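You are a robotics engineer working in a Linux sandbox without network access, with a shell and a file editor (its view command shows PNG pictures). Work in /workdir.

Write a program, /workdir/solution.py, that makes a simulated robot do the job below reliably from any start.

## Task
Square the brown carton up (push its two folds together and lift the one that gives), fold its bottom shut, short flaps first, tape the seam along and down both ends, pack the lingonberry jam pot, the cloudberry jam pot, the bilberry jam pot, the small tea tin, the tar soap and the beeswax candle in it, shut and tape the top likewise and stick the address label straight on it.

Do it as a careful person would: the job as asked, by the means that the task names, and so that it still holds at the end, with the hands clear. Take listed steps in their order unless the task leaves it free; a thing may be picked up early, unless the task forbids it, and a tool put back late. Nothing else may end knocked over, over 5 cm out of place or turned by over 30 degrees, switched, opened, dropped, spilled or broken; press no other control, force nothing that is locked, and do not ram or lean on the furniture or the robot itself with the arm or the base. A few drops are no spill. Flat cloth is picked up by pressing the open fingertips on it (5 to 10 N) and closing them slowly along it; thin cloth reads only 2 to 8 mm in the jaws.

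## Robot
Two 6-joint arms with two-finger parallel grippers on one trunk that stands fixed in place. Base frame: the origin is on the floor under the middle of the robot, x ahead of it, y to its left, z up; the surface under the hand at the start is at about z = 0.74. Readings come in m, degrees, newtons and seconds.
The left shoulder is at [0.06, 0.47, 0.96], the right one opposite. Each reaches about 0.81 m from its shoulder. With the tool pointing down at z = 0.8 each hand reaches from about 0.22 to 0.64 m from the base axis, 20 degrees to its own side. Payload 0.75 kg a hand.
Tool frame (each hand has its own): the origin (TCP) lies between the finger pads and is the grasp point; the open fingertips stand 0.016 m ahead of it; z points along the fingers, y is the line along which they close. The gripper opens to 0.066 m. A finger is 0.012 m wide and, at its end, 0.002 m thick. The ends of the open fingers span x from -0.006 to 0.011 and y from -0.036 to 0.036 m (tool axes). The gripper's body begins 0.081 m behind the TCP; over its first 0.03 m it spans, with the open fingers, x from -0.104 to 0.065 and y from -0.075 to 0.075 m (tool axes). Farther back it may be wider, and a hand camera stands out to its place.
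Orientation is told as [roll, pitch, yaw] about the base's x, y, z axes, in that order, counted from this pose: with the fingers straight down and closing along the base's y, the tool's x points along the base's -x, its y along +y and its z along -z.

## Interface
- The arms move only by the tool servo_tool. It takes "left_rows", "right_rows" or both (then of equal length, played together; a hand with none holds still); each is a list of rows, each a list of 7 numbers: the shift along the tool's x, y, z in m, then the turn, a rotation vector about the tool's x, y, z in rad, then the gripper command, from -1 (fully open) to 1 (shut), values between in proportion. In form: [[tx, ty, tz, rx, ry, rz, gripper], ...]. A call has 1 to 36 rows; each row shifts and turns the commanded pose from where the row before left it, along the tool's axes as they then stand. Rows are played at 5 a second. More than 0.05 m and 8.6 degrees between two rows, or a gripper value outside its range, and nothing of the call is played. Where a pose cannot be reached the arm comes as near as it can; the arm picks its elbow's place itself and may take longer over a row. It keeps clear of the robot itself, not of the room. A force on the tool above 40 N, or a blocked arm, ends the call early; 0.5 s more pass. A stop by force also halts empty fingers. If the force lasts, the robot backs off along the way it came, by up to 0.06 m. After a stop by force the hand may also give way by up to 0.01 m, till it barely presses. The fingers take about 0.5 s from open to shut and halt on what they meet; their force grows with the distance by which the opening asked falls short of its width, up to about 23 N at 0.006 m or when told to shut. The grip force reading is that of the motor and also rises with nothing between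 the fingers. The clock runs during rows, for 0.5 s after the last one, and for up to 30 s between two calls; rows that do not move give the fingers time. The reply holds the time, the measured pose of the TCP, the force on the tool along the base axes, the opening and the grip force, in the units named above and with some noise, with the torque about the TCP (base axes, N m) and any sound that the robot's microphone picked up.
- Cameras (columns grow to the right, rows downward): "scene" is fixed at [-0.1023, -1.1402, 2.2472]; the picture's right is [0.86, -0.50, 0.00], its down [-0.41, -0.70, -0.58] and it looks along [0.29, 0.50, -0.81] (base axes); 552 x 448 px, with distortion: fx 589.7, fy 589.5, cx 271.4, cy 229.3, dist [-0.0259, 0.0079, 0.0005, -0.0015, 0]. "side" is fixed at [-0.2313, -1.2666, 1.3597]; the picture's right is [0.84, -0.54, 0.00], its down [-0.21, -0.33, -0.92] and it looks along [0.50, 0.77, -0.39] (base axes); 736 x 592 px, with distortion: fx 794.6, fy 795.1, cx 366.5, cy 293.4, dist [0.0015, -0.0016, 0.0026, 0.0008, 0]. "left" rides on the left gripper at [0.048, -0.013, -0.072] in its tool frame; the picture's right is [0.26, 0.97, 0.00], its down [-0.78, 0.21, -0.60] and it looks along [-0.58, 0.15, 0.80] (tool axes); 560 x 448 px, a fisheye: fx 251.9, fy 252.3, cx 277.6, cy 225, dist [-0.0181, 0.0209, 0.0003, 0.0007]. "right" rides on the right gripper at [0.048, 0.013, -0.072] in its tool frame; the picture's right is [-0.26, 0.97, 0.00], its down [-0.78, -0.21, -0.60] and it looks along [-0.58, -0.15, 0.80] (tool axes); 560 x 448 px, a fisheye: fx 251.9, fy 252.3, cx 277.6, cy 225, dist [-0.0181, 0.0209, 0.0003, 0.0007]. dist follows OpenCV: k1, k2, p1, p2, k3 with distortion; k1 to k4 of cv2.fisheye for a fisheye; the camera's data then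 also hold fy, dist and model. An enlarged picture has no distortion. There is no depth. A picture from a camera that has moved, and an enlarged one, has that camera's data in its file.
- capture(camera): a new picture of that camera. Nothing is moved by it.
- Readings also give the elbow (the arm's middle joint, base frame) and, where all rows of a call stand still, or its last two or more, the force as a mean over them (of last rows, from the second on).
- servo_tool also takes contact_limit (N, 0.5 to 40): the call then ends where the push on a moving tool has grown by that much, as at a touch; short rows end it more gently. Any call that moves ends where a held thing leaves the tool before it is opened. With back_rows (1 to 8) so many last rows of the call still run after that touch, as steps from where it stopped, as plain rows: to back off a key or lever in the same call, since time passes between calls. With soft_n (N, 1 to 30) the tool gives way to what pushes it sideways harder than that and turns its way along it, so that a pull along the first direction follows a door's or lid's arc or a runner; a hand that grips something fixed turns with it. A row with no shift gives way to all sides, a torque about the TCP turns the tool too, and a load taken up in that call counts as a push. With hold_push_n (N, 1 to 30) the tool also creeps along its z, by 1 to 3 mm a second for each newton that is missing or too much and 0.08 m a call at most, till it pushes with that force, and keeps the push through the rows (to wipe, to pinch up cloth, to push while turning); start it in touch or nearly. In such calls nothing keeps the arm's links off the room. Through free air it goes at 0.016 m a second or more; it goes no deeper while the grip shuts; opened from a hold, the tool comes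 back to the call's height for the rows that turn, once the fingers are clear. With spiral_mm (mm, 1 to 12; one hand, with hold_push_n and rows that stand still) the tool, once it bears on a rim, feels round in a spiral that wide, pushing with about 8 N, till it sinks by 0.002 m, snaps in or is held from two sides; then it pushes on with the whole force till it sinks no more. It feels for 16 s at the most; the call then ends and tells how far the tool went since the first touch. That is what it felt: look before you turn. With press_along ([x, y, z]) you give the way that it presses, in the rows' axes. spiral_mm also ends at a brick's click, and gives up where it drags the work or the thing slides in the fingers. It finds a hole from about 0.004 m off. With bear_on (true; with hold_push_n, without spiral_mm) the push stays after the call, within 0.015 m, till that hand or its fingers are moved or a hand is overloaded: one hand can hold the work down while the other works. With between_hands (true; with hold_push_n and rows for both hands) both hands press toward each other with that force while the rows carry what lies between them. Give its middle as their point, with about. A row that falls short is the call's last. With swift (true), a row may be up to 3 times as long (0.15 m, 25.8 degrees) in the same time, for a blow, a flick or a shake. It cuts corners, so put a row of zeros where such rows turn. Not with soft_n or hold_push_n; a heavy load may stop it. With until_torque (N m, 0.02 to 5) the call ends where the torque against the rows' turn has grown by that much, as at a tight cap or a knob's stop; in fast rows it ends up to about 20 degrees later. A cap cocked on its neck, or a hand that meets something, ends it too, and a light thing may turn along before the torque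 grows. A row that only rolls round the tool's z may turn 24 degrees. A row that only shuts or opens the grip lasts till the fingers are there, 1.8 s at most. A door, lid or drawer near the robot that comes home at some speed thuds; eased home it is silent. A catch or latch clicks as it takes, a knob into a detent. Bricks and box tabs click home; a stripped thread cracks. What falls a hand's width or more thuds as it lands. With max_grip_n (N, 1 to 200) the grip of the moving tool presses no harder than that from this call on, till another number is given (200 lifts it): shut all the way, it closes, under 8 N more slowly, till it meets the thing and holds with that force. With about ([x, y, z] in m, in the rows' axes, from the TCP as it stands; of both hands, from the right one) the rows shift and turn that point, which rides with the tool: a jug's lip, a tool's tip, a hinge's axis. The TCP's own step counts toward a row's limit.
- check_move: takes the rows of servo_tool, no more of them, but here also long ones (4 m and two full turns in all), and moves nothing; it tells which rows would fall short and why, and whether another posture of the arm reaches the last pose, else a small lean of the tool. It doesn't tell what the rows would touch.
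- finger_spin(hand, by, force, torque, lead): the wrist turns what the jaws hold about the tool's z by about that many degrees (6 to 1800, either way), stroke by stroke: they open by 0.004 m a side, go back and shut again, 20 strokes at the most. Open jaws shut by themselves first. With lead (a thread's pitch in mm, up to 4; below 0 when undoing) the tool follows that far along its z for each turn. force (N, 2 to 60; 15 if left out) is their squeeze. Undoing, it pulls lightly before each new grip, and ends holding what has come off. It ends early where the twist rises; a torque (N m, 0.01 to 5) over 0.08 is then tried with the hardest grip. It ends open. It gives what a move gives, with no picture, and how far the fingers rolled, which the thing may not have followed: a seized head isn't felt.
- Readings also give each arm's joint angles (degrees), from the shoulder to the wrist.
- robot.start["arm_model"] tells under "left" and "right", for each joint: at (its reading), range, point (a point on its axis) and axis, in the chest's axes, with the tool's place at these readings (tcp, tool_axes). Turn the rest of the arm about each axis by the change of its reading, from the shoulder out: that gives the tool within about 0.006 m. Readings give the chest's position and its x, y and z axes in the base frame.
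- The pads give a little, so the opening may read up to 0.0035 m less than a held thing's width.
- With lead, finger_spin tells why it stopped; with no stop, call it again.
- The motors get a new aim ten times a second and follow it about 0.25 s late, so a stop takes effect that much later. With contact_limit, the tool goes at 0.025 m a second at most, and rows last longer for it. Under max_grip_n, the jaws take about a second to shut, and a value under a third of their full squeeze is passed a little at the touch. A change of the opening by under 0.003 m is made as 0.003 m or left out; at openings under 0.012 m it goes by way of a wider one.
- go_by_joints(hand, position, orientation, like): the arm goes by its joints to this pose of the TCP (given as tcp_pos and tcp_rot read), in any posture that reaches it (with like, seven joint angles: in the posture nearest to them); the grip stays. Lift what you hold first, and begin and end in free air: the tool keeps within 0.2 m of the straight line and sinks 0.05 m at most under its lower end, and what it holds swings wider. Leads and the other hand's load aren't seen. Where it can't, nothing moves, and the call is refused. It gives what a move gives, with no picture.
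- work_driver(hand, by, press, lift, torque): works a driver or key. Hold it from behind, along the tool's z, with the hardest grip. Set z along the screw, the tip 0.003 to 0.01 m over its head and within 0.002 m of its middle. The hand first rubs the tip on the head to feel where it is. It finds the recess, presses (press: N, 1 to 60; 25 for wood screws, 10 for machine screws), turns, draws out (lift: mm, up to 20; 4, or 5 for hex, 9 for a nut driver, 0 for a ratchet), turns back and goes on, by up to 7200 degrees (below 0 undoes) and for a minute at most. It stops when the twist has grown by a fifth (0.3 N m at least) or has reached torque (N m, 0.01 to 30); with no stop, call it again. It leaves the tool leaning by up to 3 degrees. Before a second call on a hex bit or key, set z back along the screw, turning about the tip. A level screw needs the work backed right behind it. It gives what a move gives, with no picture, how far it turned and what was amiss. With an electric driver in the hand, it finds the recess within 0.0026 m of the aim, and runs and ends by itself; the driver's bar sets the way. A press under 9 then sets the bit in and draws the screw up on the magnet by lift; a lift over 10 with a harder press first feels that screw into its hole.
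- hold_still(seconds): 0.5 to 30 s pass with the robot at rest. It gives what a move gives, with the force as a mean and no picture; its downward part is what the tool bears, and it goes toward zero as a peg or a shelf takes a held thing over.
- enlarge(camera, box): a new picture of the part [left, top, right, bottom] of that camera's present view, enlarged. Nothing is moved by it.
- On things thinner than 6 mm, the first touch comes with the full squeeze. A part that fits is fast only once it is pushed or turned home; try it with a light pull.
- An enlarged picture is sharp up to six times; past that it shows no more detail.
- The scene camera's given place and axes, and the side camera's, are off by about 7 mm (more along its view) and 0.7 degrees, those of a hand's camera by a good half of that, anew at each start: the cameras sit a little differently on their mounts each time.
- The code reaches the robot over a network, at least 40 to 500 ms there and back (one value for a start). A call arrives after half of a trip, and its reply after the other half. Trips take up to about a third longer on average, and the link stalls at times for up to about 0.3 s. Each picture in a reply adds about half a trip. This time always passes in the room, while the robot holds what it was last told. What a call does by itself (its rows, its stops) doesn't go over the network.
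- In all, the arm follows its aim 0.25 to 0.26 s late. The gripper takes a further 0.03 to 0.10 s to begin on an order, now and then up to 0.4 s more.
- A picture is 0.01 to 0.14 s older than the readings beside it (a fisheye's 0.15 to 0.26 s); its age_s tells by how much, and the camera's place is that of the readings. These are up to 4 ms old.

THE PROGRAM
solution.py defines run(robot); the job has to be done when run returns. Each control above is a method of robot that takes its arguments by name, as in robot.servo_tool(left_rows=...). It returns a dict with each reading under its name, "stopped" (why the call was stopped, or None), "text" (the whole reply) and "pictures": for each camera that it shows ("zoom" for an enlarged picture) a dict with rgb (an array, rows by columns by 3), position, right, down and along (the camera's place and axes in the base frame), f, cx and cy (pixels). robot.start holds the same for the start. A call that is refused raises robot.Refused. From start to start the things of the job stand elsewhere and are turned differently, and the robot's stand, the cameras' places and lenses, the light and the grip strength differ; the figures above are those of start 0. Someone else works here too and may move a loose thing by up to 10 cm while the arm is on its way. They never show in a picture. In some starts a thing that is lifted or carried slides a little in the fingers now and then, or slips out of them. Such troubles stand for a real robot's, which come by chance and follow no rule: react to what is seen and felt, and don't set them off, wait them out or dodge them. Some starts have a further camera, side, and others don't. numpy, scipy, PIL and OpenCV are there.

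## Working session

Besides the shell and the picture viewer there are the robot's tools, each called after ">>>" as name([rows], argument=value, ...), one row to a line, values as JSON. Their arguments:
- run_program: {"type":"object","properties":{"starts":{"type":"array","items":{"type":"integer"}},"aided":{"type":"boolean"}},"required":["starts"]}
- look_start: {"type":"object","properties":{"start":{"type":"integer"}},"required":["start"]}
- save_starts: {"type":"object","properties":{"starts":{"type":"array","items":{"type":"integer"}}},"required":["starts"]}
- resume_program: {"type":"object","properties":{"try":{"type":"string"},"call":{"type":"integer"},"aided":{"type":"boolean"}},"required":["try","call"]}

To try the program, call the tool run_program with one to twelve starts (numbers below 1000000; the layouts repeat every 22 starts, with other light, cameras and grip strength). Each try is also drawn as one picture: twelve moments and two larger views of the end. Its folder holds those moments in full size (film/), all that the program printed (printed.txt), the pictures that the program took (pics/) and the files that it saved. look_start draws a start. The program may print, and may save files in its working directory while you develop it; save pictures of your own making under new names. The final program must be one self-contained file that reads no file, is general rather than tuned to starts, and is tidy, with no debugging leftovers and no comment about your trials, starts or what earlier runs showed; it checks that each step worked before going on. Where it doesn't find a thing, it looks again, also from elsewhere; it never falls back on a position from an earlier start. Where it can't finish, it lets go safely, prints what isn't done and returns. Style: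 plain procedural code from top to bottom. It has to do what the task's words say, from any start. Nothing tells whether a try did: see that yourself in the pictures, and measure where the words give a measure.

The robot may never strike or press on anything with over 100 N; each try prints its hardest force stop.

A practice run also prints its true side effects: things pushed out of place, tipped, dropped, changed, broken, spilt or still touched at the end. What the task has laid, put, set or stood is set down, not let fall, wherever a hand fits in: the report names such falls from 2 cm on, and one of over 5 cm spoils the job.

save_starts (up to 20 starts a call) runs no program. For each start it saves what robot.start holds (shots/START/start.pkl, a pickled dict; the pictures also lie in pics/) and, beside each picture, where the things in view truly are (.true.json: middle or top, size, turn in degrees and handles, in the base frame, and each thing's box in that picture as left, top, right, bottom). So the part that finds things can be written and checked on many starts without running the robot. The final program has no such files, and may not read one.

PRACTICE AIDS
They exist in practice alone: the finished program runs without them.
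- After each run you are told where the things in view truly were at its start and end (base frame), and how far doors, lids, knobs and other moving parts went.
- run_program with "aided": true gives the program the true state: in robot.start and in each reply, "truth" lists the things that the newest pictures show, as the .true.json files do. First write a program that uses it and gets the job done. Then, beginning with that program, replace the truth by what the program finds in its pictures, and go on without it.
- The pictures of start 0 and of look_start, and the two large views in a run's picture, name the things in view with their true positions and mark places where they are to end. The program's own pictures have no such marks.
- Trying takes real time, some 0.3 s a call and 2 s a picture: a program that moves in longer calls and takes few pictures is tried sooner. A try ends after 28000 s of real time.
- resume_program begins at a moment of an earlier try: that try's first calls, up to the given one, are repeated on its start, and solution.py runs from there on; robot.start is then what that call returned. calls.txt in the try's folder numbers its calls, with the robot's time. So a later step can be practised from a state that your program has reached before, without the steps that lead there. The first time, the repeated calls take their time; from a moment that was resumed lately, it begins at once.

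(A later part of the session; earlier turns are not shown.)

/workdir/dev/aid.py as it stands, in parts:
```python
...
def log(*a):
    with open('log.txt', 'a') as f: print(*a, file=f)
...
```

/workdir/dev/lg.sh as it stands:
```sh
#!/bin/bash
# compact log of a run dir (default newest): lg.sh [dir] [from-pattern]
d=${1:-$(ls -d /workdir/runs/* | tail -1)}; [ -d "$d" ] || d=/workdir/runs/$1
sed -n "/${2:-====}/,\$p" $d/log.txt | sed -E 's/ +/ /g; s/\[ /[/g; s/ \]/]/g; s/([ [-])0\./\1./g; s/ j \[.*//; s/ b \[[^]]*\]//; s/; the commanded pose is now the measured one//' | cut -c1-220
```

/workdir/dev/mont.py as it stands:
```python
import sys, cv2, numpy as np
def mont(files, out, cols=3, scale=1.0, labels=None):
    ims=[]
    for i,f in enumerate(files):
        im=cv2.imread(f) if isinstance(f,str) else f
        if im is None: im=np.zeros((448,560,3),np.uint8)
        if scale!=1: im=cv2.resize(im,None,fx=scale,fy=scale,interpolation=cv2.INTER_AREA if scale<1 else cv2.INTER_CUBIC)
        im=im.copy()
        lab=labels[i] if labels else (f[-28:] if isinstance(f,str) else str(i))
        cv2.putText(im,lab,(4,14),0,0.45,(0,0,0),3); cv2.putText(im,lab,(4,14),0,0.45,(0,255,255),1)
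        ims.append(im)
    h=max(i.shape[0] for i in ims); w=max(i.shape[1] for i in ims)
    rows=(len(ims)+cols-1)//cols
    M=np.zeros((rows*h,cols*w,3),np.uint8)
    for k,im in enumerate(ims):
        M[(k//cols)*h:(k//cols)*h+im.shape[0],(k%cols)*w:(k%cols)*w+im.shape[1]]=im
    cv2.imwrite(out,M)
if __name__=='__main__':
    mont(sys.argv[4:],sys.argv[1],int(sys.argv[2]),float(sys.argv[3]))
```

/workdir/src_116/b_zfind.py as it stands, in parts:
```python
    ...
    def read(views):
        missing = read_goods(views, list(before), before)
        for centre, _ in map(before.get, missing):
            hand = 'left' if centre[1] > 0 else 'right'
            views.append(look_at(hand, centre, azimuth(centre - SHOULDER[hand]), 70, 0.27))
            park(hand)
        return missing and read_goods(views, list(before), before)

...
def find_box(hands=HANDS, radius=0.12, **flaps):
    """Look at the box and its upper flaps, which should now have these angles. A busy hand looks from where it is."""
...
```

```bash
cd /workdir && bash dev/lg.sh 121_start114 '==== *shut_top' | cut -c1-200 | head -50
```

```text
==== shut_top 574 t1218 11:20:49
[575] t1225 travel:306 r p [.246 -.361 1.118] e [0 0 -3] [0 1 0] F [3 1 3] gap 0
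[576] t1227 T splay_flaps:1784 r p [.369 -.216 .989] e [-2 -3 -6] [-1 1 0] F [-8 -6 -4] gap 0
[577] t1229 splay_flaps:1785 r p [.371 -.215 .909] e [0 -2 -1] [0 0 0] F [2 1 4] gap 0
[578] t1232 splay_flaps:1787 r p [.372 -.161 .903] e [0 -6 -7] [-1 1 -1] F [-8 -10 -1] gap 0
[579] t1233 splay_flaps:1788 r p [.369 -.213 .9] e [-2 0 -10] [-1 1 0] F [9 7 -2] gap 0
[580] t1235 splay_flaps:1785 r p [.368 -.272 .903] e [-2 2 -7] [-1 1 0] F [9 6 -2] gap 0
[581] t1238 splay_flaps:1787 r p [.369 -.329 .909] e [-1 4 -1] [0 0 1] F [10 6 -2] gap 0
[582] t1239 splay_flaps:1788 r p [.369 -.277 .912] e [-2 -3 2] [0 0 0] F [-7 -4 -2] gap 0
[583] t1241 splay_flaps:1789 r p [.37 -.276 .988] e [0 -2 -7] [0 1 0] F [0 0 -6] gap 0
[584] t1243 T look_at:905 l p [.223 -.091 1.084] e [-3 2 -11] [2 0 0] F [-2 14 -4] gap 66
[586] t1245 travel:306 r p [.37 -.276 .989] e [0 -2 -6] [0 1 0] F [1 1 0] gap 66
[587] t1247 T look_at:905 r p [.25 -.362 1.12] e [1 0 -2] [-1 0 0] F [3 3 4] gap 66
[589] t1250 T park:1141 l p [.363 .319 1.052] e [3 -1 -8] [1 1 0] F [9 -5 2] gap 66
 box [.355 -.264 8.48 90.585 3.151 -.192 .071 6.858] .93
 ERR find_box -6,-1,-.5 tilt 90 f-0/1 n7/1 l0/-1 r3/1 at [.355 -.264] 8 cpu 6
[590] t1258 T slide_box:2285 r p [.361 -.343 .967] e [-5 -3 -5] [0 1 0] F [-8 -3 -1] gap 66
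[591] t1259 slide_box:2286 r p [.366 -.341 .943] e [-1 -1 1] [0 0 0] F [2 0 3] gap 66
[592] t1262 slide_box:2288 r p [.367 -.34 .84] e [1 0 -2] [0 0 0] F [1 2 5] gap 66
[593] t1264 slide_box:2290 r p [.367 -.34 .84] e [1 0 -2] [0 0 0] F [4 1 7] gap 2
[594] t1268 slide_box:2291 r p [.339 -.2 .84] e [4 -10 -2] [-1 0 -1] F [-6 -10 6] gap 2
[595] t1269 slide_box:2293 r p [.339 -.198 .84] e [3 -8 -2] [-1 0 -1] F [-5 -12 11] gap 2
[596] t1271 slide_box:2294 r p [.336 -.189 .84] e [0 1 -2] [0 0 0] F [-2 -5 5] gap 40
[597] t1273 lift_off:1437 r p [.332 -.187 .954] e [-4 4 -18] [-1 1 1] F [0 2 -7] gap 40
[598] t1275 T look_at:905 l p [.207 .047 1.087] e [0 1 -8] [1 1 0] F [0 -3 3] gap 66
[600] t1277 travel:306 r p [.332 -.186 .956] e [-4 4 -16] [-1 1 1] F [0 1 0] gap 66
[601] t1279 T look_at:905 r p [.212 -.222 1.118] e [1 2 -4] [-1 1 0] F [3 5 5] gap 66
[603] t1282 T park:1141 l p [.359 .32 1.051] e [-1 0 -9] [1 1 0] F [-3 2 -5] gap 66
 box [.348 -.122 -6.538 90.908 5.952 .92 .383 6.157] .93
 ERR find_box -5,+0,-.5 tilt 90 f1/1 n6/1 l0/-1 r6/4 at [.348 -.122] -7 cpu 6
[604] t1290 T crease_short_flap:1806 r p [.478 -.127 .995] e [-4 -3 -10] [-1 1 0] F [-8 -9 0] gap 66
[605] t1291 crease_short_flap:1807 r p [.48 -.125 .956] e [-1 -1 -4] [0 0 0] F [2 2 4] gap 66
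[606] !! ['stopped in row 20 (right hand): the force on the tool passed its limit at 47 N (the readings are from after the stop); the commanded pose is now the m']
[606] t1296 crease_short_flap:1808 r p [.456 -.129 .946] e [0 0 0] [0 0 0] F [3 3 1] gap 66
[607] t1300 crease_short_flap:1809 r p [.414 -.115 1.013] e [-3 2 -16] [-2 1 0] F [1 1 -6] gap 66
[609] t1303 T look_at:905 r p [.217 -.226 1.118] e [2 2 -3] [-1 0 0] F [4 5 4] gap 66
 box [.289 -.122 -6.585 90.251 7.841 1.724 -3.305 17.96] .88
 ERR find_box -0,-0,+0.4 tilt 90 f2/1 n18/1 l-3/-1 r8/4 at [.289 -.122] -7 cpu 6
[611] t1311 T crease_short_flap:1806 r p [.209 -.102 1.008] e [0 -3 -6] [-1 1 0] F [1 -8 1] gap 66
[612] t1312 crease_short_flap:1807 r p [.209 -.099 .968] e [1 -1 -1] [0 0 0] F [0 3 3] gap 66
[613] !! ['stopped in row 14 (right hand): the force on the tool passed its limit at 49 N (the readings are from after the stop); the commanded pose is now the m']
[613] t1316 crease_short_flap:1808 r p [.231 -.088 .954] e [0 0 0] [0 0 0] F [1 -6 4] gap 66
[614] !! ['stopped in row 6 (right hand): the force on the tool passed its limit at 57 N (the readings are from after the stop); the commanded pose is now the me']
[614] t1318 crease_short_flap:1809 r p [.248 -.084 .952] e [0 0 0] [0 0 0] F [1 -8 1] gap 62
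[616] t1321 T look_at:905 r p [.155 -.228 1.113] e [-1 0 -9] [-2 0 0] F [-1 1 -4] gap 60
 box [.32 -.103 -8.537 90.72 7.314 -.079 -1.55 6.438] .96
 ERR find_box -3,+0,-.5 tilt 90 f-0/1 n6/1 l-2/-1 r7/4 at [.32 -.103] -9 cpu 6
[618] t1329 T crease_short_flap:1806 r p [.45 -.112 .995] e [-4 -3 -10] [-1 1 0] F [-7 -9 0] gap 60
[619] t1330 crease_short_flap:1807 r p [.452 -.108 .955] e [-1 1 -4] [0 1 0] F [1 2 4] gap 66
[620] !! ['stopped in row 20 (right hand): the force on the tool passed its limit at 49 N (the readings are from after the stop); the commanded pose is now the m']
```

```bash
cd /workdir && sed -n '1,40p;300,500p' src/d_carton.py; ls runs/121_start114/pics | tail -60 | head -30; ls runs/121_start114/film
```

```text
# ---------------------------------------------------------------- squaring the carton up

LONG, SHORT, FLAP = 0.107, 0.0765, 0.075  # half length, half width, a flap's depth
GYRATION, FRICTION = 0.108, 0.5  # the flat carton's mean radius on the table; the fingertips' hold on its edge
FOLDING_Y = -0.14  # farther left, the right arm cannot fold the carton over
HIGH, LOW = 0.172, 0.099  # the upper creases over the table: standing on open flaps, standing on its bottom


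def tip_at(point, R, grip=OPEN):
    return point - 0.016 * R[:, 2], R, grip


def tip(hand):
    p, R = tool(hand)
    return p + 0.016 * R[:, 2]


def lift_off(hand, by=0.1):
    go(hand, in_reach(hand, raised(S['aim'][hand], by), 0.595))


def feel(hand, pose, direction, first, last):
    """Step from a pose along a direction till the hand lags or is pushed back. Tells how far to aim for a bare touch."""
    lags, pushes = [], []
    for distance in np.arange(first, last, 0.004):
        if not go(hand, (pose[0] + distance * direction, *pose[1:]), speed=0.05):
            return (tool(hand)[0] - pose[0]) @ direction
        lags.append((S['aim'][hand][0] - tool(hand)[0]) @ direction)
        pushes.append(-direction @ S['now'][hand + '_force'])
        if lags[-1] > lags[0] + 0.004 or pushes[-1] > pushes[0] + 12:
            break
    return distance - lags[-1] + lags[0]


def touch_down(hand, pose):
    """Lower the fingertips till something stops them. Tells how far above the pose that is."""
    go(hand, raised(pose, 0.027))
    trim(hand)
    return -feel(hand, pose, -Z, -0.012, 0.017)

LOWER_TIP, UPPER_TIP, UNDER_TIP = vec(0.002, 0.036, 0.016), vec(0.002, -0.035, 0.016), vec(-0.004, 0, 0.016)


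def on_flap(crease, inward, angle, r):
    """The point r from the crease on the outside of a flap that is folded in by angle."""
    return crease + r * sloping(inward, 90 - angle) + 0.002 * np.sin(np.radians(angle)) * sloping(inward, 180 - angle)


def far_flap_pose(crease, inward, angle, lift):
    """The lower finger draws the far short flap toward the robot."""
    R = pointing(azimuth(-inward), np.interp(angle, [60, 105], [36, 64]), 90)
    point = on_flap(crease, inward, angle, np.interp(angle, [25, 55], [FLAP, 0.058]))
    return point - np.interp(angle, [15, 50], [0.018, 0]) * sloping(inward, 13) + lift * Z - R @ LOWER_TIP, R, OPEN


def near_flap_pose(crease, inward, angle, lift):
    """The lower finger's back lies on the near short flap's edge."""
    pitch = np.interp(angle, [45, 75, 100], [13, 30, 42])
    R = turn(inward, np.interp(angle, [30, 70], [0, 16])) @ pointing(azimuth(inward), pitch, 90)
    over = 0.032 * sloping(inward, 22 - pitch)
    return on_flap(crease, inward, angle, FLAP) + over + lift * Z - R @ LOWER_TIP, R, OPEN


def short_flaps_pose(height, along, up, pitch):
    """The lower finger's back keeps the near short flap down while the upper fingertip presses the far one."""
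    c, az = S['box']
    e, f = axes_of(az)
    R = turn(e, 16) @ pointing(az, pitch, 90)
    return c + along * e + 0.005 * f + (height - 0.004 + up) * Z - R @ UPPER_TIP, R, OPEN


def long_flap_pose(crease, inward, angle, lift, over, yaw=0):
    """The shut fingers lie on a long flap's edge and reach over it."""
    d, pitch = turn(Z, yaw) @ inward, np.interp(angle, [55, 90], [5, 26])
    R = pointing(azimuth(d), pitch, 180)
    over = over / (d @ inward) * sloping(d, 18 - pitch)
    return on_flap(crease, inward, angle, FLAP) + over + lift * Z - R @ UNDER_TIP, R, SHUT


def lid_pose(height, along, over, lift):
    """The left fingertips press the shut flaps, over beyond the seam."""
    c, az = S['box']
    R = pointing(az - 80, np.interp(lift, [0, 0.04], [25, 21]), 180)
    return c + along * heading(az) + over * heading(az - 80) + (height + lift) * Z - R @ UNDER_TIP, R, SHUT


def hold_lid(height, along, over):
    go('left', lid_pose(height, along, over, -0.008), speed=0.05, rest=0)
    press_down('left', 16, 0 * Z, rest=7, bear_on=True)


def move_hold(height, along, over):
    let_up('left')
    go('left', lid_pose(height, along, over, 0.04), lid_pose(height, along, over, 0.012))
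    hold_lid(height, along, over)


def splay_flaps(names):
    """Bend flaps a little outward."""
    c, az = S['box']
    for name in names:
        k = FLAPS.index(name)
        out, half = heading(az + 90 * k - 90), (SHORT, LONG)[k % 2]
        path = [tip_at(c + across * out + (S['crease'] + up) * Z, pointing(az + 90), SHUT) for across, up in (
            (0.4 * half, 0.14), (0.4 * half, 0.055), (half + 0.012, 0.055), (0.4 * half, 0.055))]
        if name == names[0]:
            travel('right', *path)
        go('right', path[1])
        trim('right')
        go('right', path[2], speed=0.05, rest=5)
        go('right', path[3], rest=0)
    go('right', path[0])


def short_crease(height, end):
    c, az = S['box']
    e, f = axes_of(az)
    return c + end * LONG * e + 0.012 * f + (height - 0.004) * Z, -end * e


def crease_short_flap(height, end):
    """Fold a short flap right in, so that it springs back only half way."""
    steps = [(0, 0.06), (0, 0.015)] + [(a, np.interp(a, [30, 60], [-0.013, -0.007])) for a in np.linspace(0, 98, 11)]
    steps += [(80, 0.005), (60, 0.02), (55, 0.12)]
    path = [(far_flap_pose if end > 0 else near_flap_pose)(*short_crease(height, end), *step) for step in steps]
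    if end > 0:  # the fingertip can catch in the card, so it leaves over the flap's edge
        p, R, _ = path[-4]
        path[-3:-1] = [(p - back * R[:, 2] + 0.3 * back * short_crease(height, end)[1], R) for back in (0.035, 0.07)]
    travel('right', *path)
    go('right', path[1])
    go('right', *path[2:-3], speed=0.04)
    go('right', *path[-3:], speed=0.08)


def left_flap_path(c, az, height):
    """The left fingers fold their long flap by its edge and let it spring back."""
    e, f = axes_of(az)
    steps = [(0, 0.06), (0, 0.02)] + [(a, -0.009) for a in (2, 12, 22, 33, 45, 55, 65, 75, 83)] + [(72, 0.02), (58, 0.04), (45, 0.055)]
    return [long_flap_pose(c + SHORT * f + 0.078 * e + height * Z, -f, a, lift, np.interp(a, [2, 22, 33], [0.02, 0.027, 0.025]),
                           np.interp(a, [45, 90], [4, 10])) for a, lift in steps]


def press_left_flap(height):
    """The left fingertips press their flap flat, short of the seam."""
    c, az = S['box']
    e, f = axes_of(az)
    crease, R = c + SHORT * f + 0.072 * e + height * Z, pointing(az - 80, 32, 180)
    path = [(on_flap(crease, -f, a, 0.045) + lift * Z - R @ UNDER_TIP, R, SHUT)
            for a, lift in ((44, 0.07), (44, 0.022), (44, 0), (52, -0.003), (61, -0.005), (70, -0.007), (80, -0.009), (90, -0.012))]
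    if np.linalg.norm(tool('left')[0] - path[0][0]) > 0.12:
        travel('left', raised(path[0], 0.03), *path, lid_pose(height, -0.065, 0.02, 0))
    go('left', *path[:2], speed=0.1)
    trim('left')
    go('left', *path[2:], speed=0.05)


def begin_left_flap(height):
    """The right hand holds both short flaps down till the left long flap leans over them.

    The left fingers press on that flap's edge all the while, which also keeps the box from sliding."""
    f, long_path = heading(S['box'][1] + 90), left_flap_path(*S['box'], height)
    travel('left', (long_path[0][0] + 0.08 * f, *long_path[0][1:]), *long_path)
    path = [short_flaps_pose(height, *step) for step in (
        (0.036, 0.17, 30), (0.036, 0.12, 30), (0.052, 0.078, 32), (0.062, 0.05, 35), (0.064, 0.03, 42),
        (0.065, 0.012, 50), (0.062, -0.004, 56), (0.058, -0.016, 58))]
    away = [(path[-1][0] + up * Z - aside * f, *path[-1][1:]) for up, aside in ((0.07, 0.008), (0.15, 0.03), (0.22, 0.15))]
    travel('right', *path, *away)
    move(left=long_path[:2], right=path[1:2], speed=0.1)
    trim('left')
    trim('right')
    go('left', long_path[2], speed=0.04)
    go('right', *path[2:], speed=0.04)
    peek(height)
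    go('left', *long_path[3:6], speed=0.03, rest=3)
    peek(height)
    go('right', away[0], speed=0.06, rest=0)
    go('right', *away[1:], rest=0)


def crease_left_flap(height):
    """Fold the left flap the rest of the way, so that it keeps the short flaps down by itself."""
    path = left_flap_path(*S['box'], height)
    go('left', *path[6:11], speed=0.05, rest=3)
    go('left', *path[11:], speed=0.08)


def fold_long_flaps(height):
    """Press the left flap flat, fold the right one, and hand both over to the left fingertips."""
    press_left_flap(height)
    peek(height)
    c, az = S['box']
    e, f = axes_of(az)
    steps = [(0, 0.06), (0, 0.015)] + [(a, -0.007) for a in range(0, 81, 10)] + [(88, -0.002)]
    path = [long_flap_pose(c - SHORT * f + 0.012 * e + height * Z, f, a, lift, 0.025) for a, lift in steps]
    travel('right', (path[0][0] - 0.04 * f, *path[0][1:]), *path)
    go('right', *path[:2])
    trim('right')
    go('right', *path[2:], speed=0.04)
    press_down('right', 7, 0 * Z, rest=6)
    peek(height)
    go('left', *[lid_pose(height, *step) for step in ((0.072, -0.035, 0.045), (-0.065, -0.04, 0.045), (-0.065, 0.02, 0.035), (-0.065, 0.02, 0.015))])
    hold_lid(height, -0.065, 0.02)
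    let_up('right')
    shift('right', 0.06 * Z - 0.1 * f)


def short_flaps_caught():
    return S['flaps']['left'] > 21 and S['flaps']['far'] > 66


def catch_short_flaps(height):
    """Fold the short flaps and get the left long flap over them."""
    bring_box(*S['box place'])
    for name, end in 2 * (('far', 1), ('near', -1)):
        if S['flaps'][name] < 40:
            crease_short_flap(height, end)
            find_box(['right'], **{name: 55})
    begin_left_flap(height)
    find_box(['right'], 0.04, far=85, near=85, left=35)
    if short_flaps_caught():
        crease_left_flap(height)
        find_box(['right'], 0.04, left=45)


def shut_flaps():
    """Fold the short flaps, then the long ones. The left hand is left holding them down."""
    for _ in range(4):
        if not short_flaps_caught():
            catch_short_flaps(S['crease'])
        if short_flaps_caught():
            fold_long_flaps(S['crease'])
            find_box(['right'], 0.04, **ALL_SHUT)
            if S['flaps']['right'] > 75:
                return
        let_up('left', 0.1)
        shift('left', 0.04 * Z + 0.08 * heading(S['box'][1] + 90))
        find_box(far=55, near=55, left=0, right=0)
    raise GiveUp('the flaps could not be shut')
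770_left.json
770_left.png
772_right.json
772_right.png
784_left.json
784_left.png
787_right.json
787_right.png
793_left.json
793_left.png
795_right.json
795_right.png
800_left.json
800_left.png
802_right.json
802_right.png
807_left.json
807_left.png
809_right.json
809_right.png
814_left.json
814_left.png
816_right.json
816_right.png
827_left.json
827_left.png
829_right.json
829_right.png
834_left.json
834_left.png
00_0s.png
01_75s.png
02_110s.png
03_181s.png
04_285s.png
05_451s.png
06_649s.png
07_888s.png
08_1093s.png
09_1348s.png
10_1582s.png
11_1871s.png
```

```bash
cd /workdir && cat > /tmp/fl.py <<'EOF'
import glob,re,sys
for r in sorted(glob.glob('runs/11[0-6]_start*')+glob.glob('runs/121_start114')):
    try: t=open(r+'/log.txt').read()
    except: continue
    if '==== shut_top' not in t: continue
    t=t.split('==== shut_top')[1].split('====')[0]
    pre=t.split('crease_short_flap')[0]
    errs=re.findall(r'ERR find_box.*?(l\S+ r\S+) at',pre)
    print(r[5:], errs, 'slide' if 'slide_box' in pre else '', 'creases',len(re.findall(r'T crease_short_flap',t)), 'stops', t.count('!!'))
EOF
python3 /tmp/fl.py; cat src/f_flip.py; cat runs/121_start114/printed.txt | tail -3
```

```text
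# ---------------------------------------------------------------- turning the box over

def roll_box():
    """Squeeze the long walls between the fingertips of both hands and roll them by half a turn."""
    c, az = S['box']
    az, aside = np.clip(az, -8, 6), np.clip(c[1] - S['gun'][0][1] - 0.42, -0.03, 0.08)
    e, f = axes_of(az)
    to_label = clearance(c + LONG * e + np.outer(np.linspace(-SHORT, SHORT, 9), f), fixtures()[2:4]).min()
    back = -np.clip(0.045 - to_label, 0, 0.028) * e  # the squeeze drives the box ahead, and the label would stick to it
    carried = max(0, 0.325 - c[0]) * e - aside * f  # so that the flaps swing clear of the robot's platform
    squeeze, level, up = (-0.002, -0.022), 0 * Z, back + 0.1 * Z + carried
    down, rolls = up - back / 2 - 0.147 * Z, {}

    def pose(hand, out, shifted, angle, roll=None):
        side = 1 if hand == 'left' else -1
        R = turn(f, angle) @ pointing(az - 90 * side, 6 * np.cos(np.radians(angle)), 180 + rolls.get(hand, roll))
        point = c + 0.117 * Z + shifted + side * (SHORT + 0.002 + out) * f
        return point - R @ vec(0.002, 0, 0.016), R, SHUT if hand == 'left' else OPEN

    def whole_path(hand, roll=None):
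        steps = [(0.05, 0.1 * Z, 0), (0.02, level, 0), *[(0, up, a) for a in (0, 90, 180, 205, 180)], (0, down, 180), (0.06, down, 180)]
        return [pose(hand, *step, roll) for step in steps]

    def both(steps, trimmed=True, **options):
        done = move(*[[pose(h, outs[i], *rest) for outs, *rest in steps] for i, h in enumerate(HANDS)], **options)
        for hand in HANDS if done and trimmed else ():
            trim(hand, free=f if min(steps[-1][0]) < 0 else None, gain=0.8)
        return done

    for hand in HANDS:
        rolls[hand] = max((0, -5, 5, -10, 10, -15), key=lambda roll: min(best_posture(hand, whole_path(hand, roll))[0], 6) - 0.05 * abs(roll))
        travel(hand, *whole_path(hand))
    log('rolls', rolls)
    both([((0.02, 0.03), 0.03 * Z, 0), ((0.015, 0.02), level, 0)])
    both([((0.015, -0.008), level, 0)], trimmed=False, speed=0.03)
    both([(squeeze, back, 0)], speed=0.03)
    done = both([(squeeze, back + 0.1 * Z, 0)], speed=0.06) and both([(squeeze, up, 0)], speed=0.06)
    for angles in ((15, 30, 45), (60, 75, 90), (105, 120, 135), (150, 165, 180), (195, 205, 190, 180)):
        done = done and both([(squeeze, up, a) for a in angles], rate=30)
        peek(0.15)
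    done = done and both([(squeeze, down + 0.03 * Z, 180)], speed=0.06)
    done = done and both([(squeeze, down, 180)], trimmed=False, speed=0.04)
    for hand in HANDS:
        S['bias'][hand] = S['bias'][hand] * 0.5
    for out in (0.025 * f, 0.035 * f + 0.03 * Z, 0.02 * f + 0.14 * Z):
        move(*[[(S['aim'][h][0] + side * (out @ f) * f + out[2] * Z, S['aim'][h][1])] for h, side in zip(HANDS, (1, -1))],
             speed=0.08, rest=0)
    S['box'] = (c + back / 2 + carried, az)


def turn_over():
    for _ in range(3):
        roll_box()
        park('left')
        if not shows_tape(HIGH):
            S['crease'] = LOW
            return find_box(**ALL_OPEN)
        find_box()
    raise GiveUp('the box does not turn over')


def slide_box(c, az):
    """Pinch the open box's right wall from above and slide the box to a place."""
    def pinch(centre, box_az):
        return centre - SHORT * heading(box_az + 90) + (S['crease'] + 0.003) * Z, pointing(box_az), OPEN

    first, last = pinch(*S['box']), pinch(c, az)
    travel('right', raised(first, 0.13), first, last)
    go('right', raised(first, 0.1))
    trim('right')
    if not go('right', first, speed=0.06):
        return lift_off('right', 0.08)
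    set_grip('right', SHUT)
    go('right', last[:2], speed=0.06, rate=20)
    trim('right', free=Z, gain=0.6)
    go('right', last[:2])
    set_grip('right', -0.2)
    lift_off('right', 0.13)
    S['box'] = (c, az)


def bring_box(c, az):
    """Slide the open box till it is seen at a place."""
    for slack in (1, 1.4, 1.8, 2.5):
        if np.linalg.norm(S['box'][0] - c) < 0.015 * slack and abs(S['box'][1] - az) < 4 * slack:
            return
        park('left')
        slide_box(c, az)
        find_box()
    raise GiveUp('the box could not be slid into place')
GAVE UP shut_top the flaps could not be shut
```

```bash
cd /workdir && ls runs/121_start114/pics | grep png | awk -F_ '$1>=585 && $1<=620' ; python3 dev/mont.py /tmp/m.png 3 0.8 $(ls runs/121_start114/pics/*.png | awk -F/ '{split($4,a,"_"); if (a[1]>=599 && a[1]<=617) print}')
```

```text
593_left.png
596_right.png
599_right.png
610_left.png
613_right.png
616_right.png
```

```bash
cd /workdir && ls runs | tail -70 | tr '\n' ' '; ls runs/116_start* | head -30; cat dev/lg.sh; grep -n "====" runs/121_start114/log.txt | head -20
```

```text
102_start97 102_start98 102_start99 103_start101 104_start90 105_start90 106_start101 107_start101 108_start101 109_start101 110_start101 111_start101 112_start101 113_start101 114_start104 114_start105 114_start106 114_start107 114_start108 114_start109 114_start110 114_start111 114_start112 114_start113 115_start106 115_start109 115_start110 115_start113 115_start114 115_start115 115_start116 115_start117 115_start118 115_start119 116_start115 116_start120 116_start121 116_start122 116_start123 116_start124 116_start125 116_start126 116_start127 116_start128 116_start129 116_start130 117_start0 118_start106 118_start110 118_start120 118_start121 118_start122 118_start129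 119_start110 120_start110 121_start104 121_start106 121_start110 121_start114 121_start119 121_start121 121_start122 121_start126 121_start128 121_start129 122_start106 122_start110 122_start119 122_start121 122_start129 runs/116_start115:
calls.txt
film
film.png
log.txt
p003_survey_left.json
p003_survey_left.png
p005_survey_left.json
p005_survey_left.png
p007_survey_left.json
p007_survey_left.png
p009_survey_left.json
p009_survey_left.png
p011_survey_left.json
p011_survey_left.png
p014_survey_right.json
p014_survey_right.png
p016_survey_right.json
p016_survey_right.png
p018_survey_right.json
p018_survey_right.png
p020_survey_right.json
p020_survey_right.png
p022_survey_right.json
p022_survey_right.png
p024_survey_right.json
p024_survey_right.png
p026_survey_right.json
p026_survey_right.png
p028_survey_right.json
#!/bin/bash
# compact log of a run dir (default newest): lg.sh [dir] [from-pattern]
d=${1:-$(ls -d /workdir/runs/* | tail -1)}; [ -d "$d" ] || d=/workdir/runs/$1
sed -n "/${2:-====}/,\$p" $d/log.txt | sed -E 's/ +/ /g; s/\[ /[/g; s/ \]/]/g; s/([ [-])0\./\1./g; s/ j \[.*//; s/ b \[[^]]*\]//; s/; the commanded pose is now the measured one//' | cut -c1-220
1:====  survey 0 t0 10:51:51
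20:====  clear_work_area 29 t37 10:54:44
97:====  square_up 96 t201 10:57:32
193:====  stand_up 184 t362 11:00:41
208:====  shut_flaps 198 t396 11:01:36
301:====  tape_seam 286 t623 11:07:01
455:====  turn_over 390 t811 11:12:32
502:====  pack 419 t876 11:14:02
670:====  shut_top 574 t1218 11:20:49
972:==== end 838 t1871 11:37:37
```

View /tmp/m.png

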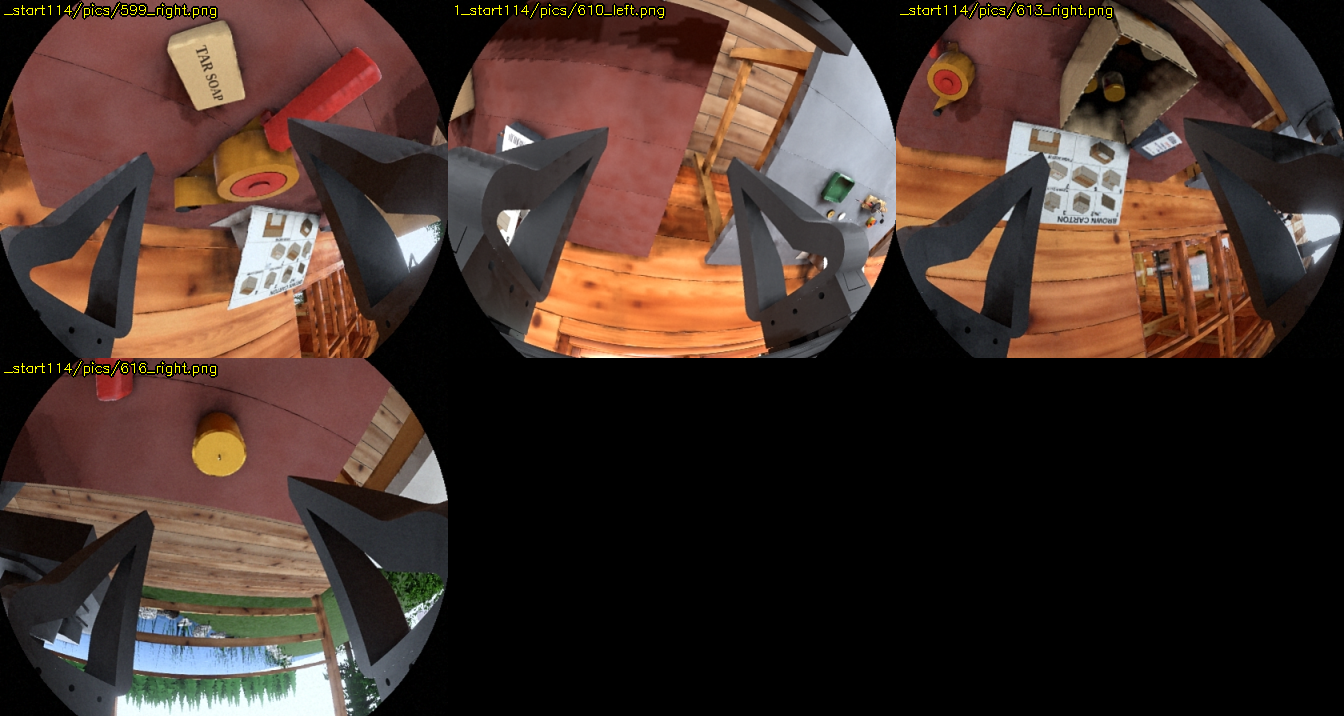

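```bash
cd /workdir && sed -i "s/==== shut_top/====  shut_top/g" /tmp/fl.py && python3 /tmp/fl.py; python3 dev/mont.py /tmp/m.png 3 0.8 $(ls runs/121_start114/p60[0-9]*.png runs/121_start114/p599*.png 2>/dev/null| head -3)
```

```text
114_start104 ['l-1/-1 r1/-1', 'l-0/-1 r2/0'] slide creases 2 stops 0
114_start105 ['l1/-1 r1/-0', 'l1/-1 r1/0'] slide creases 2 stops 0
114_start106 ['l-0/-1 r1/-1', 'l-0/-1 r1/-0'] slide creases 2 stops 0
114_start107 ['l0/-1 r1/-1', 'l0/-1 r1/-1'] slide creases 2 stops 0
114_start108 ['l0/-1 r0/-1', 'l0/-1 r0/-1'] slide creases 2 stops 0
114_start110 ['l0/-1 r1/-1', 'l-1/-1 r4/0'] slide creases 2 stops 0
114_start111 ['l1/-1 r1/-1', 'l0/-1 r2/-0'] slide creases 2 stops 0
114_start112 ['l-0/-1 r3/0', 'l-1/-1 r4/1'] slide creases 2 stops 0
115_start106 ['l-0/-1 r1/-1', 'l-0/-1 r1/-1'] slide creases 2 stops 0
115_start109 ['l-1/-1 r3/-0', 'l-1/-1 r3/-0'] slide creases 2 stops 0
115_start110 ['l0/-1 r2/-1', 'l-0/-1 r2/-1'] slide creases 2 stops 0
115_start113 ['l0/-1 r2/-1', 'l0/-1 r3/-0'] slide creases 2 stops 0
115_start114 ['l0/-1 r1/-1', 'l0/-1 r2/-0'] slide creases 2 stops 0
115_start116 ['l0/-1 r1/-1', 'l0/-1 r1/-1'] slide creases 2 stops 0
115_start117 ['l0/-1 r1/-1', 'l-0/-1 r2/0'] slide creases 2 stops 0
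115_start118 ['l-1/-1 r4/1', 'l-1/-1 r4/1'] slide creases 2 stops 0
115_start119 ['l0/-1 r0/-1', 'l0/-1 r2/0'] slide creases 2 stops 0
116_start115 ['l1/-1 r1/-1', 'l0/-1 r3/0'] slide creases 2 stops 0
116_start120 ['l0/-1 r1/-1', 'l0/-1 r1/-1'] slide creases 2 stops 0
116_start121 ['l0/-1 r0/-1', 'l0/-1 r1/-1'] slide creases 2 stops 0
116_start122 ['l1/-1 r1/-1', 'l0/-1 r2/-0'] slide creases 2 stops 0
116_start123 ['l0/-1 r0/-1', 'l0/-1 r3/1'] slide creases 2 stops 0
116_start124 ['l-0/-1 r1/-1', 'l0/-1 r3/1'] slide creases 2 stops 0
116_start125 ['l0/-1 r1/-1', 'l-0/-1 r2/-0'] slide creases 2 stops 0
116_start126 ['l-1/-1 r1/-1', 'l-0/-1 r1/-1'] slide creases 2 stops 0
116_start127 ['l0/-1 r1/-1', 'l0/-1 r3/0'] slide creases 2 stops 0
116_start128 ['l1/-1 r1/-1', 'l0/-1 r-0/-1'] slide creases 2 stops 0
116_start129 ['l-2/-1 r3/-1', 'l-1/-1 r4/0'] slide creases 2 stops 0
116_start130 ['l0/-1 r1/-1', 'l-0/-1 r3/1'] slide creases 2 stops 0
121_start114 ['l0/-1 r3/1', 'l0/-1 r6/4'] slide creases 16 stops 32
```

View /tmp/m.png

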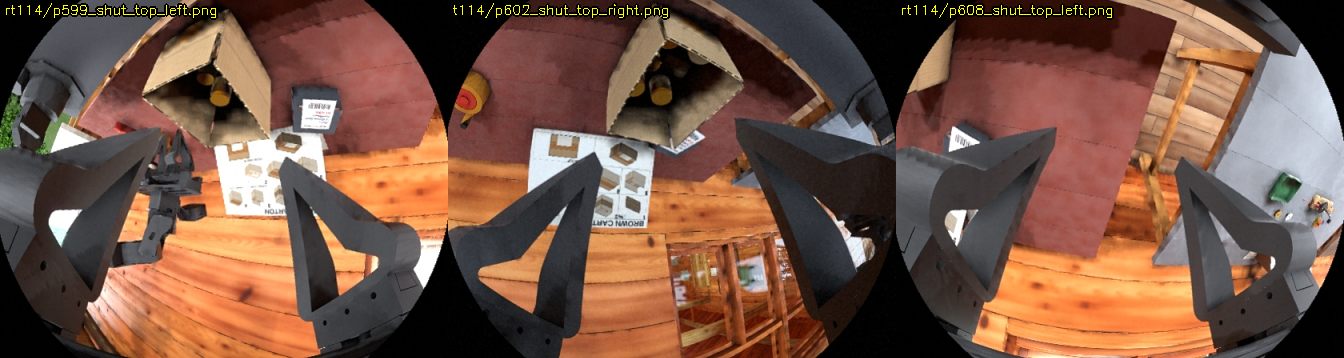

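```bash
cd /workdir && grep -n "splay_flaps\|top place\|box place" src/*.py; sed -n '/^def pack(/,$p' src/c_goods.py; grep -n "^def " src/g_label.py src/c_goods.py | cut -c1-100
```

```text
src/c_goods.py:262:    (O, az), (P, pop_az), (W, box_az) = S['carton'], S['pop place'], S['box place']
src/c_goods.py:371:        splay_flaps(leaning)
src/c_goods.py:408:    S['box place'] = (vec(x, -0.115 + 0.5 * max(x - 0.38, 0 if roomy else -0.04), TABLE), -5.0)
src/c_goods.py:415:    S['top place'] = (c, -5.0)
src/d_carton.py:289:        lift_tube(*S['box place'])
src/d_carton.py:357:def splay_flaps(names):
src/d_carton.py:472:    bring_box(*S['box place'])
src/z_run.py:18:    S['box place'] = S['top place']
src/z_run.py:20:    splay_flaps(['left', 'right'])  # so that the short ones pass between them
def pack():
    bring_box(*S['packing place'])
    for name in 2 * list(GOODS):  # one that is hemmed in gets a second turn
        if name in S['goods']:
            try_packing(name)
    if S['goods']:
        raise GiveUp('not packed: ' + ', '.join(S['goods']))


def choose_places():
    """Where the carton is popped open and where the box stands: in both arms' reach and clear of what must stay."""
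    edge, gun_y = S['table'][0], S['gun'][0][1]
    fixed, y = fixtures(), max(-0.18, gun_y + 0.38)
    far_edge = np.array([(0.123, s, TABLE) for s in np.arange(-0.27, 0.23, 0.02)])
    for x in np.arange(np.clip(S['carton'][0][0], edge + 0.12, max(0.4, edge + 0.12)), 0.305, -0.005):
        if clearance(far_edge + vec(x, y, 0), fixed).min() > 0.025:
            break
    S['pop place'] = (vec(x, y, TABLE), -87.0)
    for x in np.arange(max(0.37, edge + 0.112), edge + 0.11, -0.01):
        roomy = clearance(vec(x + 0.14, -0.125, TABLE)[None], fixed)[0] > 0.05
        if roomy:
            break
    S['box place'] = (vec(x, -0.115 + 0.5 * max(x - 0.38, 0 if roomy else -0.04), TABLE), -5.0)
    S['packing place'] = (vec(max(0.37, x), -0.25, TABLE), -2.0)
    x = min(x, max(0.362, edge + 0.075))  # the left arm must reach lower for the top; the full box may overhang a little
    for x in np.arange(x, min(x, max(0.32, edge + 0.075)) - 0.001, -0.005):
        c = vec(x, -0.115 + 0.5 * max(0, x - 0.34), TABLE)
        if min(room_for(pose, fixed) for pose in left_flap_path(c + 0.013 * X, -5, LOW)) > 0.018:
            break
    S['top place'] = (c, -5.0)
src/g_label.py:6:def label_pose(point, az, hold, opening):
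src/g_label.py:13:def peeling_path(hold):
src/g_label.py:20:def laying_path(hold, c, az):
src/g_label.py:26:def plan_label(c, az):
src/g_label.py:39:def labelling_place():
src/g_label.py:51:def push_box(hand, way, half, length, pitches):
src/g_label.py:68:def push_box_aside():
src/g_label.py:77:def press_label():
src/g_label.py:95:def label_on_feeder(hand):
src/g_label.py:104:def peel_label():
src/g_label.py:137:def stick_label():
src/c_goods.py:11:def hand_outline(opening):
src/c_goods.py:27:def block(centre, az, length, width, rounding, height):
src/c_goods.py:32:def lies(name):
src/c_goods.py:36:def good_block(name):
src/c_goods.py:44:def fixtures():
src/c_goods.py:54:def box_block(c, az):
src/c_goods.py:58:def obstacles(but=None):
src/c_goods.py:67:def clearance(points, blocks):
src/c_goods.py:77:def room_for(pose, blocks):
src/c_goods.py:81:def grasps(hand, name, centre, az, tilt, hold, slack=0, least_ease=1):
src/c_goods.py:99:def carry_path(name, first, last):
src/c_goods.py:110:def plan_shift(name, spots, usable=lambda centre, az: True, least_ease=1):
src/c_goods.py:130:def hover(grasp, distance=0.17):
src/c_goods.py:136:def park(hand):
src/c_goods.py:143:def holding(hand, name):
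src/c_goods.py:147:def back_off(hand, name, pose):
src/c_goods.py:157:def pick_up(hand, name, path):
src/c_goods.py:181:def carry(hand, name, grasp, path):
src/c_goods.py:200:def shift_good(name, plan):
src/c_goods.py:211:def plan_nudge(name):
src/c_goods.py:231:def nudge(name):
src/c_goods.py:249:def table_margin(spots):
src/c_goods.py:253:def free_spots(name, keep_out=()):
src/c_goods.py:260:def work_area():
src/c_goods.py:275:def goods_in(zones):
src/c_goods.py:280:def plan_parking(name, zones):
src/c_goods.py:290:def clear_work_area():
src/c_goods.py:311:def plan_packing(name, centre, az, least_ease):
src/c_goods.py:332:def lower_into_box(name, entry, above, slot):
src/c_goods.py:347:def pack_good(name, path):
src/c_goods.py:358:def plan_handing(name, least_ease):
src/c_goods.py:367:def try_packing(name):
src/c_goods.py:386:def pack():
src/c_goods.py:395:def choose_places():
```

```bash
cd /workdir && sed -n '328,393p' src/c_goods.py; sed -n '/^def find_box/,/^def [a-z_]*(/p' src/b_zfind.py; for r in 116_start121 116_start123 115_start118; do bash dev/lg.sh $r '==== *pack' | grep -B8 "==== *shut_top" | cut -c1-120 | head -9;  bash dev/lg.sh $r '==== *pack' | grep "ERR find_box" | head -12 | cut -c1-100; done
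```

```text
                return path
    return None


def lower_into_box(name, entry, above, slot):
    """Set the held good down in its slot, or a little beside it where something is in the way."""
    for aside in np.outer((0, -0.012, 0.012, 0), heading(S['box'][1])) * (SLOTS[name][0] or 1):
        trim('right', free=Z)
        go('right', (above[0] + aside, above[1]), speed=0.1)
        if tool('right')[0][2] < above[0][2] + 0.03:
            trim('right')
            go('right', (slot[0] + aside, slot[1]), speed=0.05)
        if tool('right')[0][2] < slot[0][2] + 0.02:
            return
        log('   blocked in the box', name)
        go('right', raised(S['aim']['right'], 0.04), entry, speed=0.1)
    go('right', slot, speed=0.04, contact_limit=20)


def pack_good(name, path):
    grasp = pick_up('right', name, path)
    if grasp and carry('right', name, grasp, [raised(grasp, 0.03), *path[2:-2]]):
        lower_into_box(name, *path[-3:])
        set_grip('right', grip_for(GOODS[name][1] + 0.01), rest=3)
        peek(LOW)
        go('right', raised(S['aim']['right'], 0.03), raised(path[-3], 0.02), speed=0.1)
        del S['goods'][name]
        find_box(['right'])


def plan_handing(name, least_ease):
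    """A way to set a good down where the right hand can take it into the box."""
    spots = free_spots(name, [block(*S['box'], LONG + 0.05, SHORT + 0.08, 0, 1)])
    x = max(0.36, S['table'][0] + 0.09)
    handy = sorted((vec(x, -0.01), vec(x, -0.75)), key=lambda place: abs(place[1] - S['goods'][name][0][1]))
    spots = spots[np.concatenate([np.argsort(np.linalg.norm(spots[:, :2] - place, axis=1))[:360:15] for place in handy])]
    return plan_shift(name, spots, lambda centre, az: plan_packing(name, centre, az, least_ease + 1) is not None, min(least_ease, 1))


def try_packing(name):
    """Pack a good, with ever less easy postures, and move it first where it must be."""
    leaning = [flap for flap in FLAPS if S['flaps'][flap] > 14]
    if leaning:
        splay_flaps(leaning)
        find_box(**ALL_OPEN)
    for least_ease in (7, 7, 4, 4, 1, 1, 1, 1, -3, -3, -3, -3):
        if name not in S['goods']:
            return
        path = plan_packing(name, *S['goods'][name], least_ease)
        plan = None if path else plan_handing(name, least_ease)
        if path:
            pack_good(name, path)
        elif plan:
            shift_good(name, plan)
        elif least_ease == 1:
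            nudge(name)


def pack():
    bring_box(*S['packing place'])
    for name in 2 * list(GOODS):  # one that is hemmed in gets a second turn
        if name in S['goods']:
            try_packing(name)
    if S['goods']:
        raise GiveUp('not packed: ' + ', '.join(S['goods']))

def find_box(hands=HANDS, radius=0.12, **flaps):
    """Look at the box and its upper flaps, which should now have these angles. A busy hand looks from where it is."""
    S['flaps'].update(flaps)
    (c, az), views = S['box'], []
    middle = c + (S['crease'] + FLAP * (S['flaps']['right'] < 45)) / 2 * Z
    for aside in (45, 85):
        views += [look_at(hand, middle, az + side * aside, pitch, 0.34) if hand in hands else look(hand)
                  for hand, side, pitch in zip(HANDS, (-1, 1), (52, 60))]
        if 'left' in hands:
            park('left')
        state, support = read_box(views, radius)
        log('   box', state, round(support, 2))
        if support > 0.55:
            S['box'], S['flaps'] = place_of(state), dict(zip(FLAPS, state[4:]))
            return
    raise GiveUp('the box is not seen to stand')
[567] t1060 lower_into_box:1337 r p [.37 -.268 .851] e [2 0 13] [0 0 0] F [0 0 3] gap 41
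[568] t1061 lower_into_box:1340 r p [.367 -.275 .81] e [-1 2 2] [0 0 0] F [0 2 2] gap 41
[569] t1063 pack_good:1352 r p [.367 -.275 .81] e [-1 2 2] [0 0 0] F [1 1 0] gap 52
[570] t1066 pack_good:1354 r p [.367 -.269 1.004] e [-1 0 -10] [-1 1 0] F [2 0 -6] gap 52
[572] t1068 travel:306 r p [.367 -.268 1.005] e [-1 0 -9] [-1 1 0] F [2 0 -4] gap 66
[573] t1071 T look_at:905 r p [.245 -.358 1.119] e [0 0 -2] [-1 1 0] F [3 3 6] gap 66
 box [.372 -.24 -1.592 93.136 3.183 -.612 -2.859 4.182] .98
 ERR find_box -1,+2,+0.4 tilt 90 f-1/-0 n4/0 l-3/-1 r3/1 at [.372 -.24] -2 cpu 5
==== shut_top 574 t1071 09:23:50
 ERR find_box -6,+2,+0.2 tilt 90 f-1/-0 n7/0 l0/-1 r2/1 at [.367 -.24] -2 cpu 6
 ERR find_box -3,+1,+0.2 tilt 90 f-1/-0 n6/0 l-3/-1 r4/1 at [.37 -.241] -2 cpu 5
 ERR find_box -2,+2,+0.1 tilt 90 f-1/-0 n5/0 l-3/-1 r3/1 at [.371 -.24] -2 cpu 5
 ERR find_box -4,+2,-.2 tilt 90 f-0/-0 n6/0 l-3/-1 r3/1 at [.369 -.24] -2 cpu 6
 ERR find_box -0,-0,-.2 tilt 90 f-0/-0 n4/0 l-2/-1 r3/1 at [.373 -.242] -2 cpu 5
 ERR find_box -4,-0,+0.0 tilt 90 f-1/-0 n6/0 l-3/-1 r4/1 at [.369 -.242] -2 cpu 5
 ERR find_box -1,+2,+0.4 tilt 90 f-1/-0 n4/0 l-3/-1 r3/1 at [.372 -.24] -2 cpu 5
 ERR find_box -6,+2,-.0 tilt 90 f-1/-0 n6/0 l0/-1 r0/-1 at [.365 -.25] -0 cpu 6
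 ERR find_box -3,+2,+0.0 tilt 90 f0/-0 n5/0 l0/-1 r1/-1 at [.371 -.107] -6 cpu 5
 ERR find_box -3,+3,+0.6 tilt 90 f55/52 n4/0 l-2/-1 r2/-1 at [.375 -.104] -5 cpu 5
 ERR find_box -0,+2,+0.8 tilt 90 f56/52 n62/55 l-1/-1 r2/-1 at [.378 -.105] -5 cpu 5
 ERR find_box -1,+1,+0.2 tilt 90 f81/80 n75/88 l27/29 r1/-1 at [.378 -.106] -6 cpu 5
[604] t1191 lower_into_box:1337 r p [.377 -.276 .857] e [-1 -1 19] [0 0 0] F [-1 0 3] gap 41
[605] t1193 lower_into_box:1340 r p [.378 -.279 .811] e [1 4 3] [0 0 0] F [2 2 4] gap 41
[606] t1194 pack_good:1352 r p [.378 -.28 .81] e [0 3 2] [0 0 0] F [-1 1 4] gap 52
[607] t1198 pack_good:1354 r p [.382 -.274 1.007] e [3 1 -7] [-1 1 0] F [1 0 -6] gap 52
[609] t1199 travel:306 r p [.382 -.274 1.008] e [4 2 -6] [-1 1 0] F [0 0 -5] gap 66
[610] t1202 T look_at:905 r p [.257 -.368 1.119] e [1 0 -3] [0 1 0] F [4 0 6] gap 66
 box [.378 -.25 -.629 93.119 2.257 -.753 -1.691 4.295] .97
 ERR find_box -0,+0,+0.4 tilt 90 f-1/-0 n4/0 l-2/-0 r2/0 at [.378 -.25] -1 cpu 5
==== shut_top 611 t1202 09:26:07
 ERR find_box -5,+1,+0.3 tilt 90 f-1/-0 n6/0 l1/-0 r1/0 at [.374 -.249] -1 cpu 6
 ERR find_box +0,+2,+0.2 tilt 90 f-1/-0 n5/0 l-3/-0 r2/0 at [.379 -.248] -1 cpu 5
 ERR find_box +0,+1,+0.1 tilt 90 f-0/-0 n5/0 l-2/-0 r2/0 at [.379 -.249] -1 cpu 5
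 ERR find_box -1,+2,+0.1 tilt 90 f-2/-0 n5/0 l-2/-0 r2/0 at [.378 -.248] -1 cpu 5
 ERR find_box +1,+1,+0.1 tilt 90 f-2/-0 n4/0 l-2/-0 r2/0 at [.379 -.249] -1 cpu 5
 ERR find_box -0,+1,+0.1 tilt 90 f-1/-0 n4/0 l-2/-0 r3/0 at [.378 -.249] -1 cpu 5
 ERR find_box -0,+0,+0.4 tilt 90 f-1/-0 n4/0 l-2/-0 r2/0 at [.378 -.25] -1 cpu 5
 ERR find_box -7,+1,-.5 tilt 90 f-1/-0 n7/0 l0/-1 r0/-1 at [.365 -.263] 1 cpu 6
 ERR find_box -3,+2,+0.3 tilt 90 f-0/-0 n5/0 l0/-1 r3/1 at [.377 -.112] -8 cpu 5
 ERR find_box -1,+2,-.0 tilt 90 f55/54 n5/0 l-3/-1 r3/0 at [.385 -.109] -7 cpu 5
 ERR find_box +1,+1,+0.2 tilt 90 f58/54 n61/55 l-3/-1 r3/0 at [.387 -.11] -7 cpu 5
 ERR find_box -1,+0,+0.1 tilt 90 f84/80 n76/88 l27/29 r1/-1 at [.385 -.11] -7 cpu 5
[531] t962 lower_into_box:1337 r p [.371 -.272 .857] e [1 1 19] [0 0 0] F [1 0 4] gap 41
[532] t963 lower_into_box:1340 r p [.369 -.282 .809] e [-1 0 1] [0 0 0] F [2 3 2] gap 41
[533] t965 pack_good:1352 r p [.369 -.282 .809] e [-1 -1 1] [0 0 0] F [2 3 1] gap 52
[534] t968 pack_good:1354 r p [.37 -.274 1.004] e [0 0 -10] [-1 1 0] F [1 2 -5] gap 52
[536] t969 travel:306 r p [.371 -.273 1.006] e [0 0 -8] [-1 1 0] F [0 -1 -4] gap 66
[537] t972 T look_at:905 r p [.249 -.367 1.119] e [1 -1 -3] [-1 1 0] F [3 2 5] gap 66
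 box [.373 -.245 -.446 92.975 7.097 -1.119 -3.022 6.882] .92
 ERR find_box -0,+4,-.4 tilt 90 f-1/-0 n7/1 l-3/-0 r7/3 at [.373 -.245] -0 cpu 5
==== shut_top 538 t972 08:31:20
 ERR find_box -4,+3,-.4 tilt 90 f-1/-0 n8/1 l-0/-0 r6/3 at [.369 -.246] -0 cpu 5
 ERR find_box -1,+4,-.7 tilt 90 f-1/-0 n8/1 l-3/-0 r7/3 at [.372 -.245] -1 cpu 4
 ERR find_box -0,+4,-.6 tilt 90 f-2/-0 n8/1 l-3/-0 r7/3 at [.373 -.245] -1 cpu 5
 ERR find_box -3,+4,-1.0 tilt 90 f-1/-0 n8/1 l-3/-0 r6/3 at [.37 -.245] -1 cpu 5
 ERR find_box -1,+4,-1.2 tilt 90 f-2/-0 n8/1 l-2/-0 r6/3 at [.372 -.245] -1 cpu 5
 ERR find_box -2,+1,-.8 tilt 90 f-1/-0 n8/1 l-2/-0 r7/3 at [.371 -.248] -1 cpu 5
 ERR find_box -0,+4,-.4 tilt 90 f-1/-0 n7/1 l-3/-0 r7/3 at [.373 -.245] -0 cpu 5
 ERR find_box -5,+2,-.8 tilt 90 f-1/-0 n8/1 l-1/-1 r4/1 at [.36 -.26] 0 cpu 6
 ERR find_box -1,+2,-.0 tilt 90 f-0/-0 n6/1 l-1/-1 r4/1 at [.372 -.108] -6 cpu 6
 ERR find_box -3,+3,-.8 tilt 90 f87/83 n8/1 l-2/-1 r4/1 at [.373 -.104] -6 cpu 5
 ERR find_box +1,+3,-.4 tilt 90 f88/82 n60/54 l-1/-1 r4/1 at [.375 -.106] -5 cpu 5
 ERR find_box +0,+1,-.7 tilt 90 f84/80 n59/88 l28/29 r5/1 at [.375 -.107] -6 cpu 5
```

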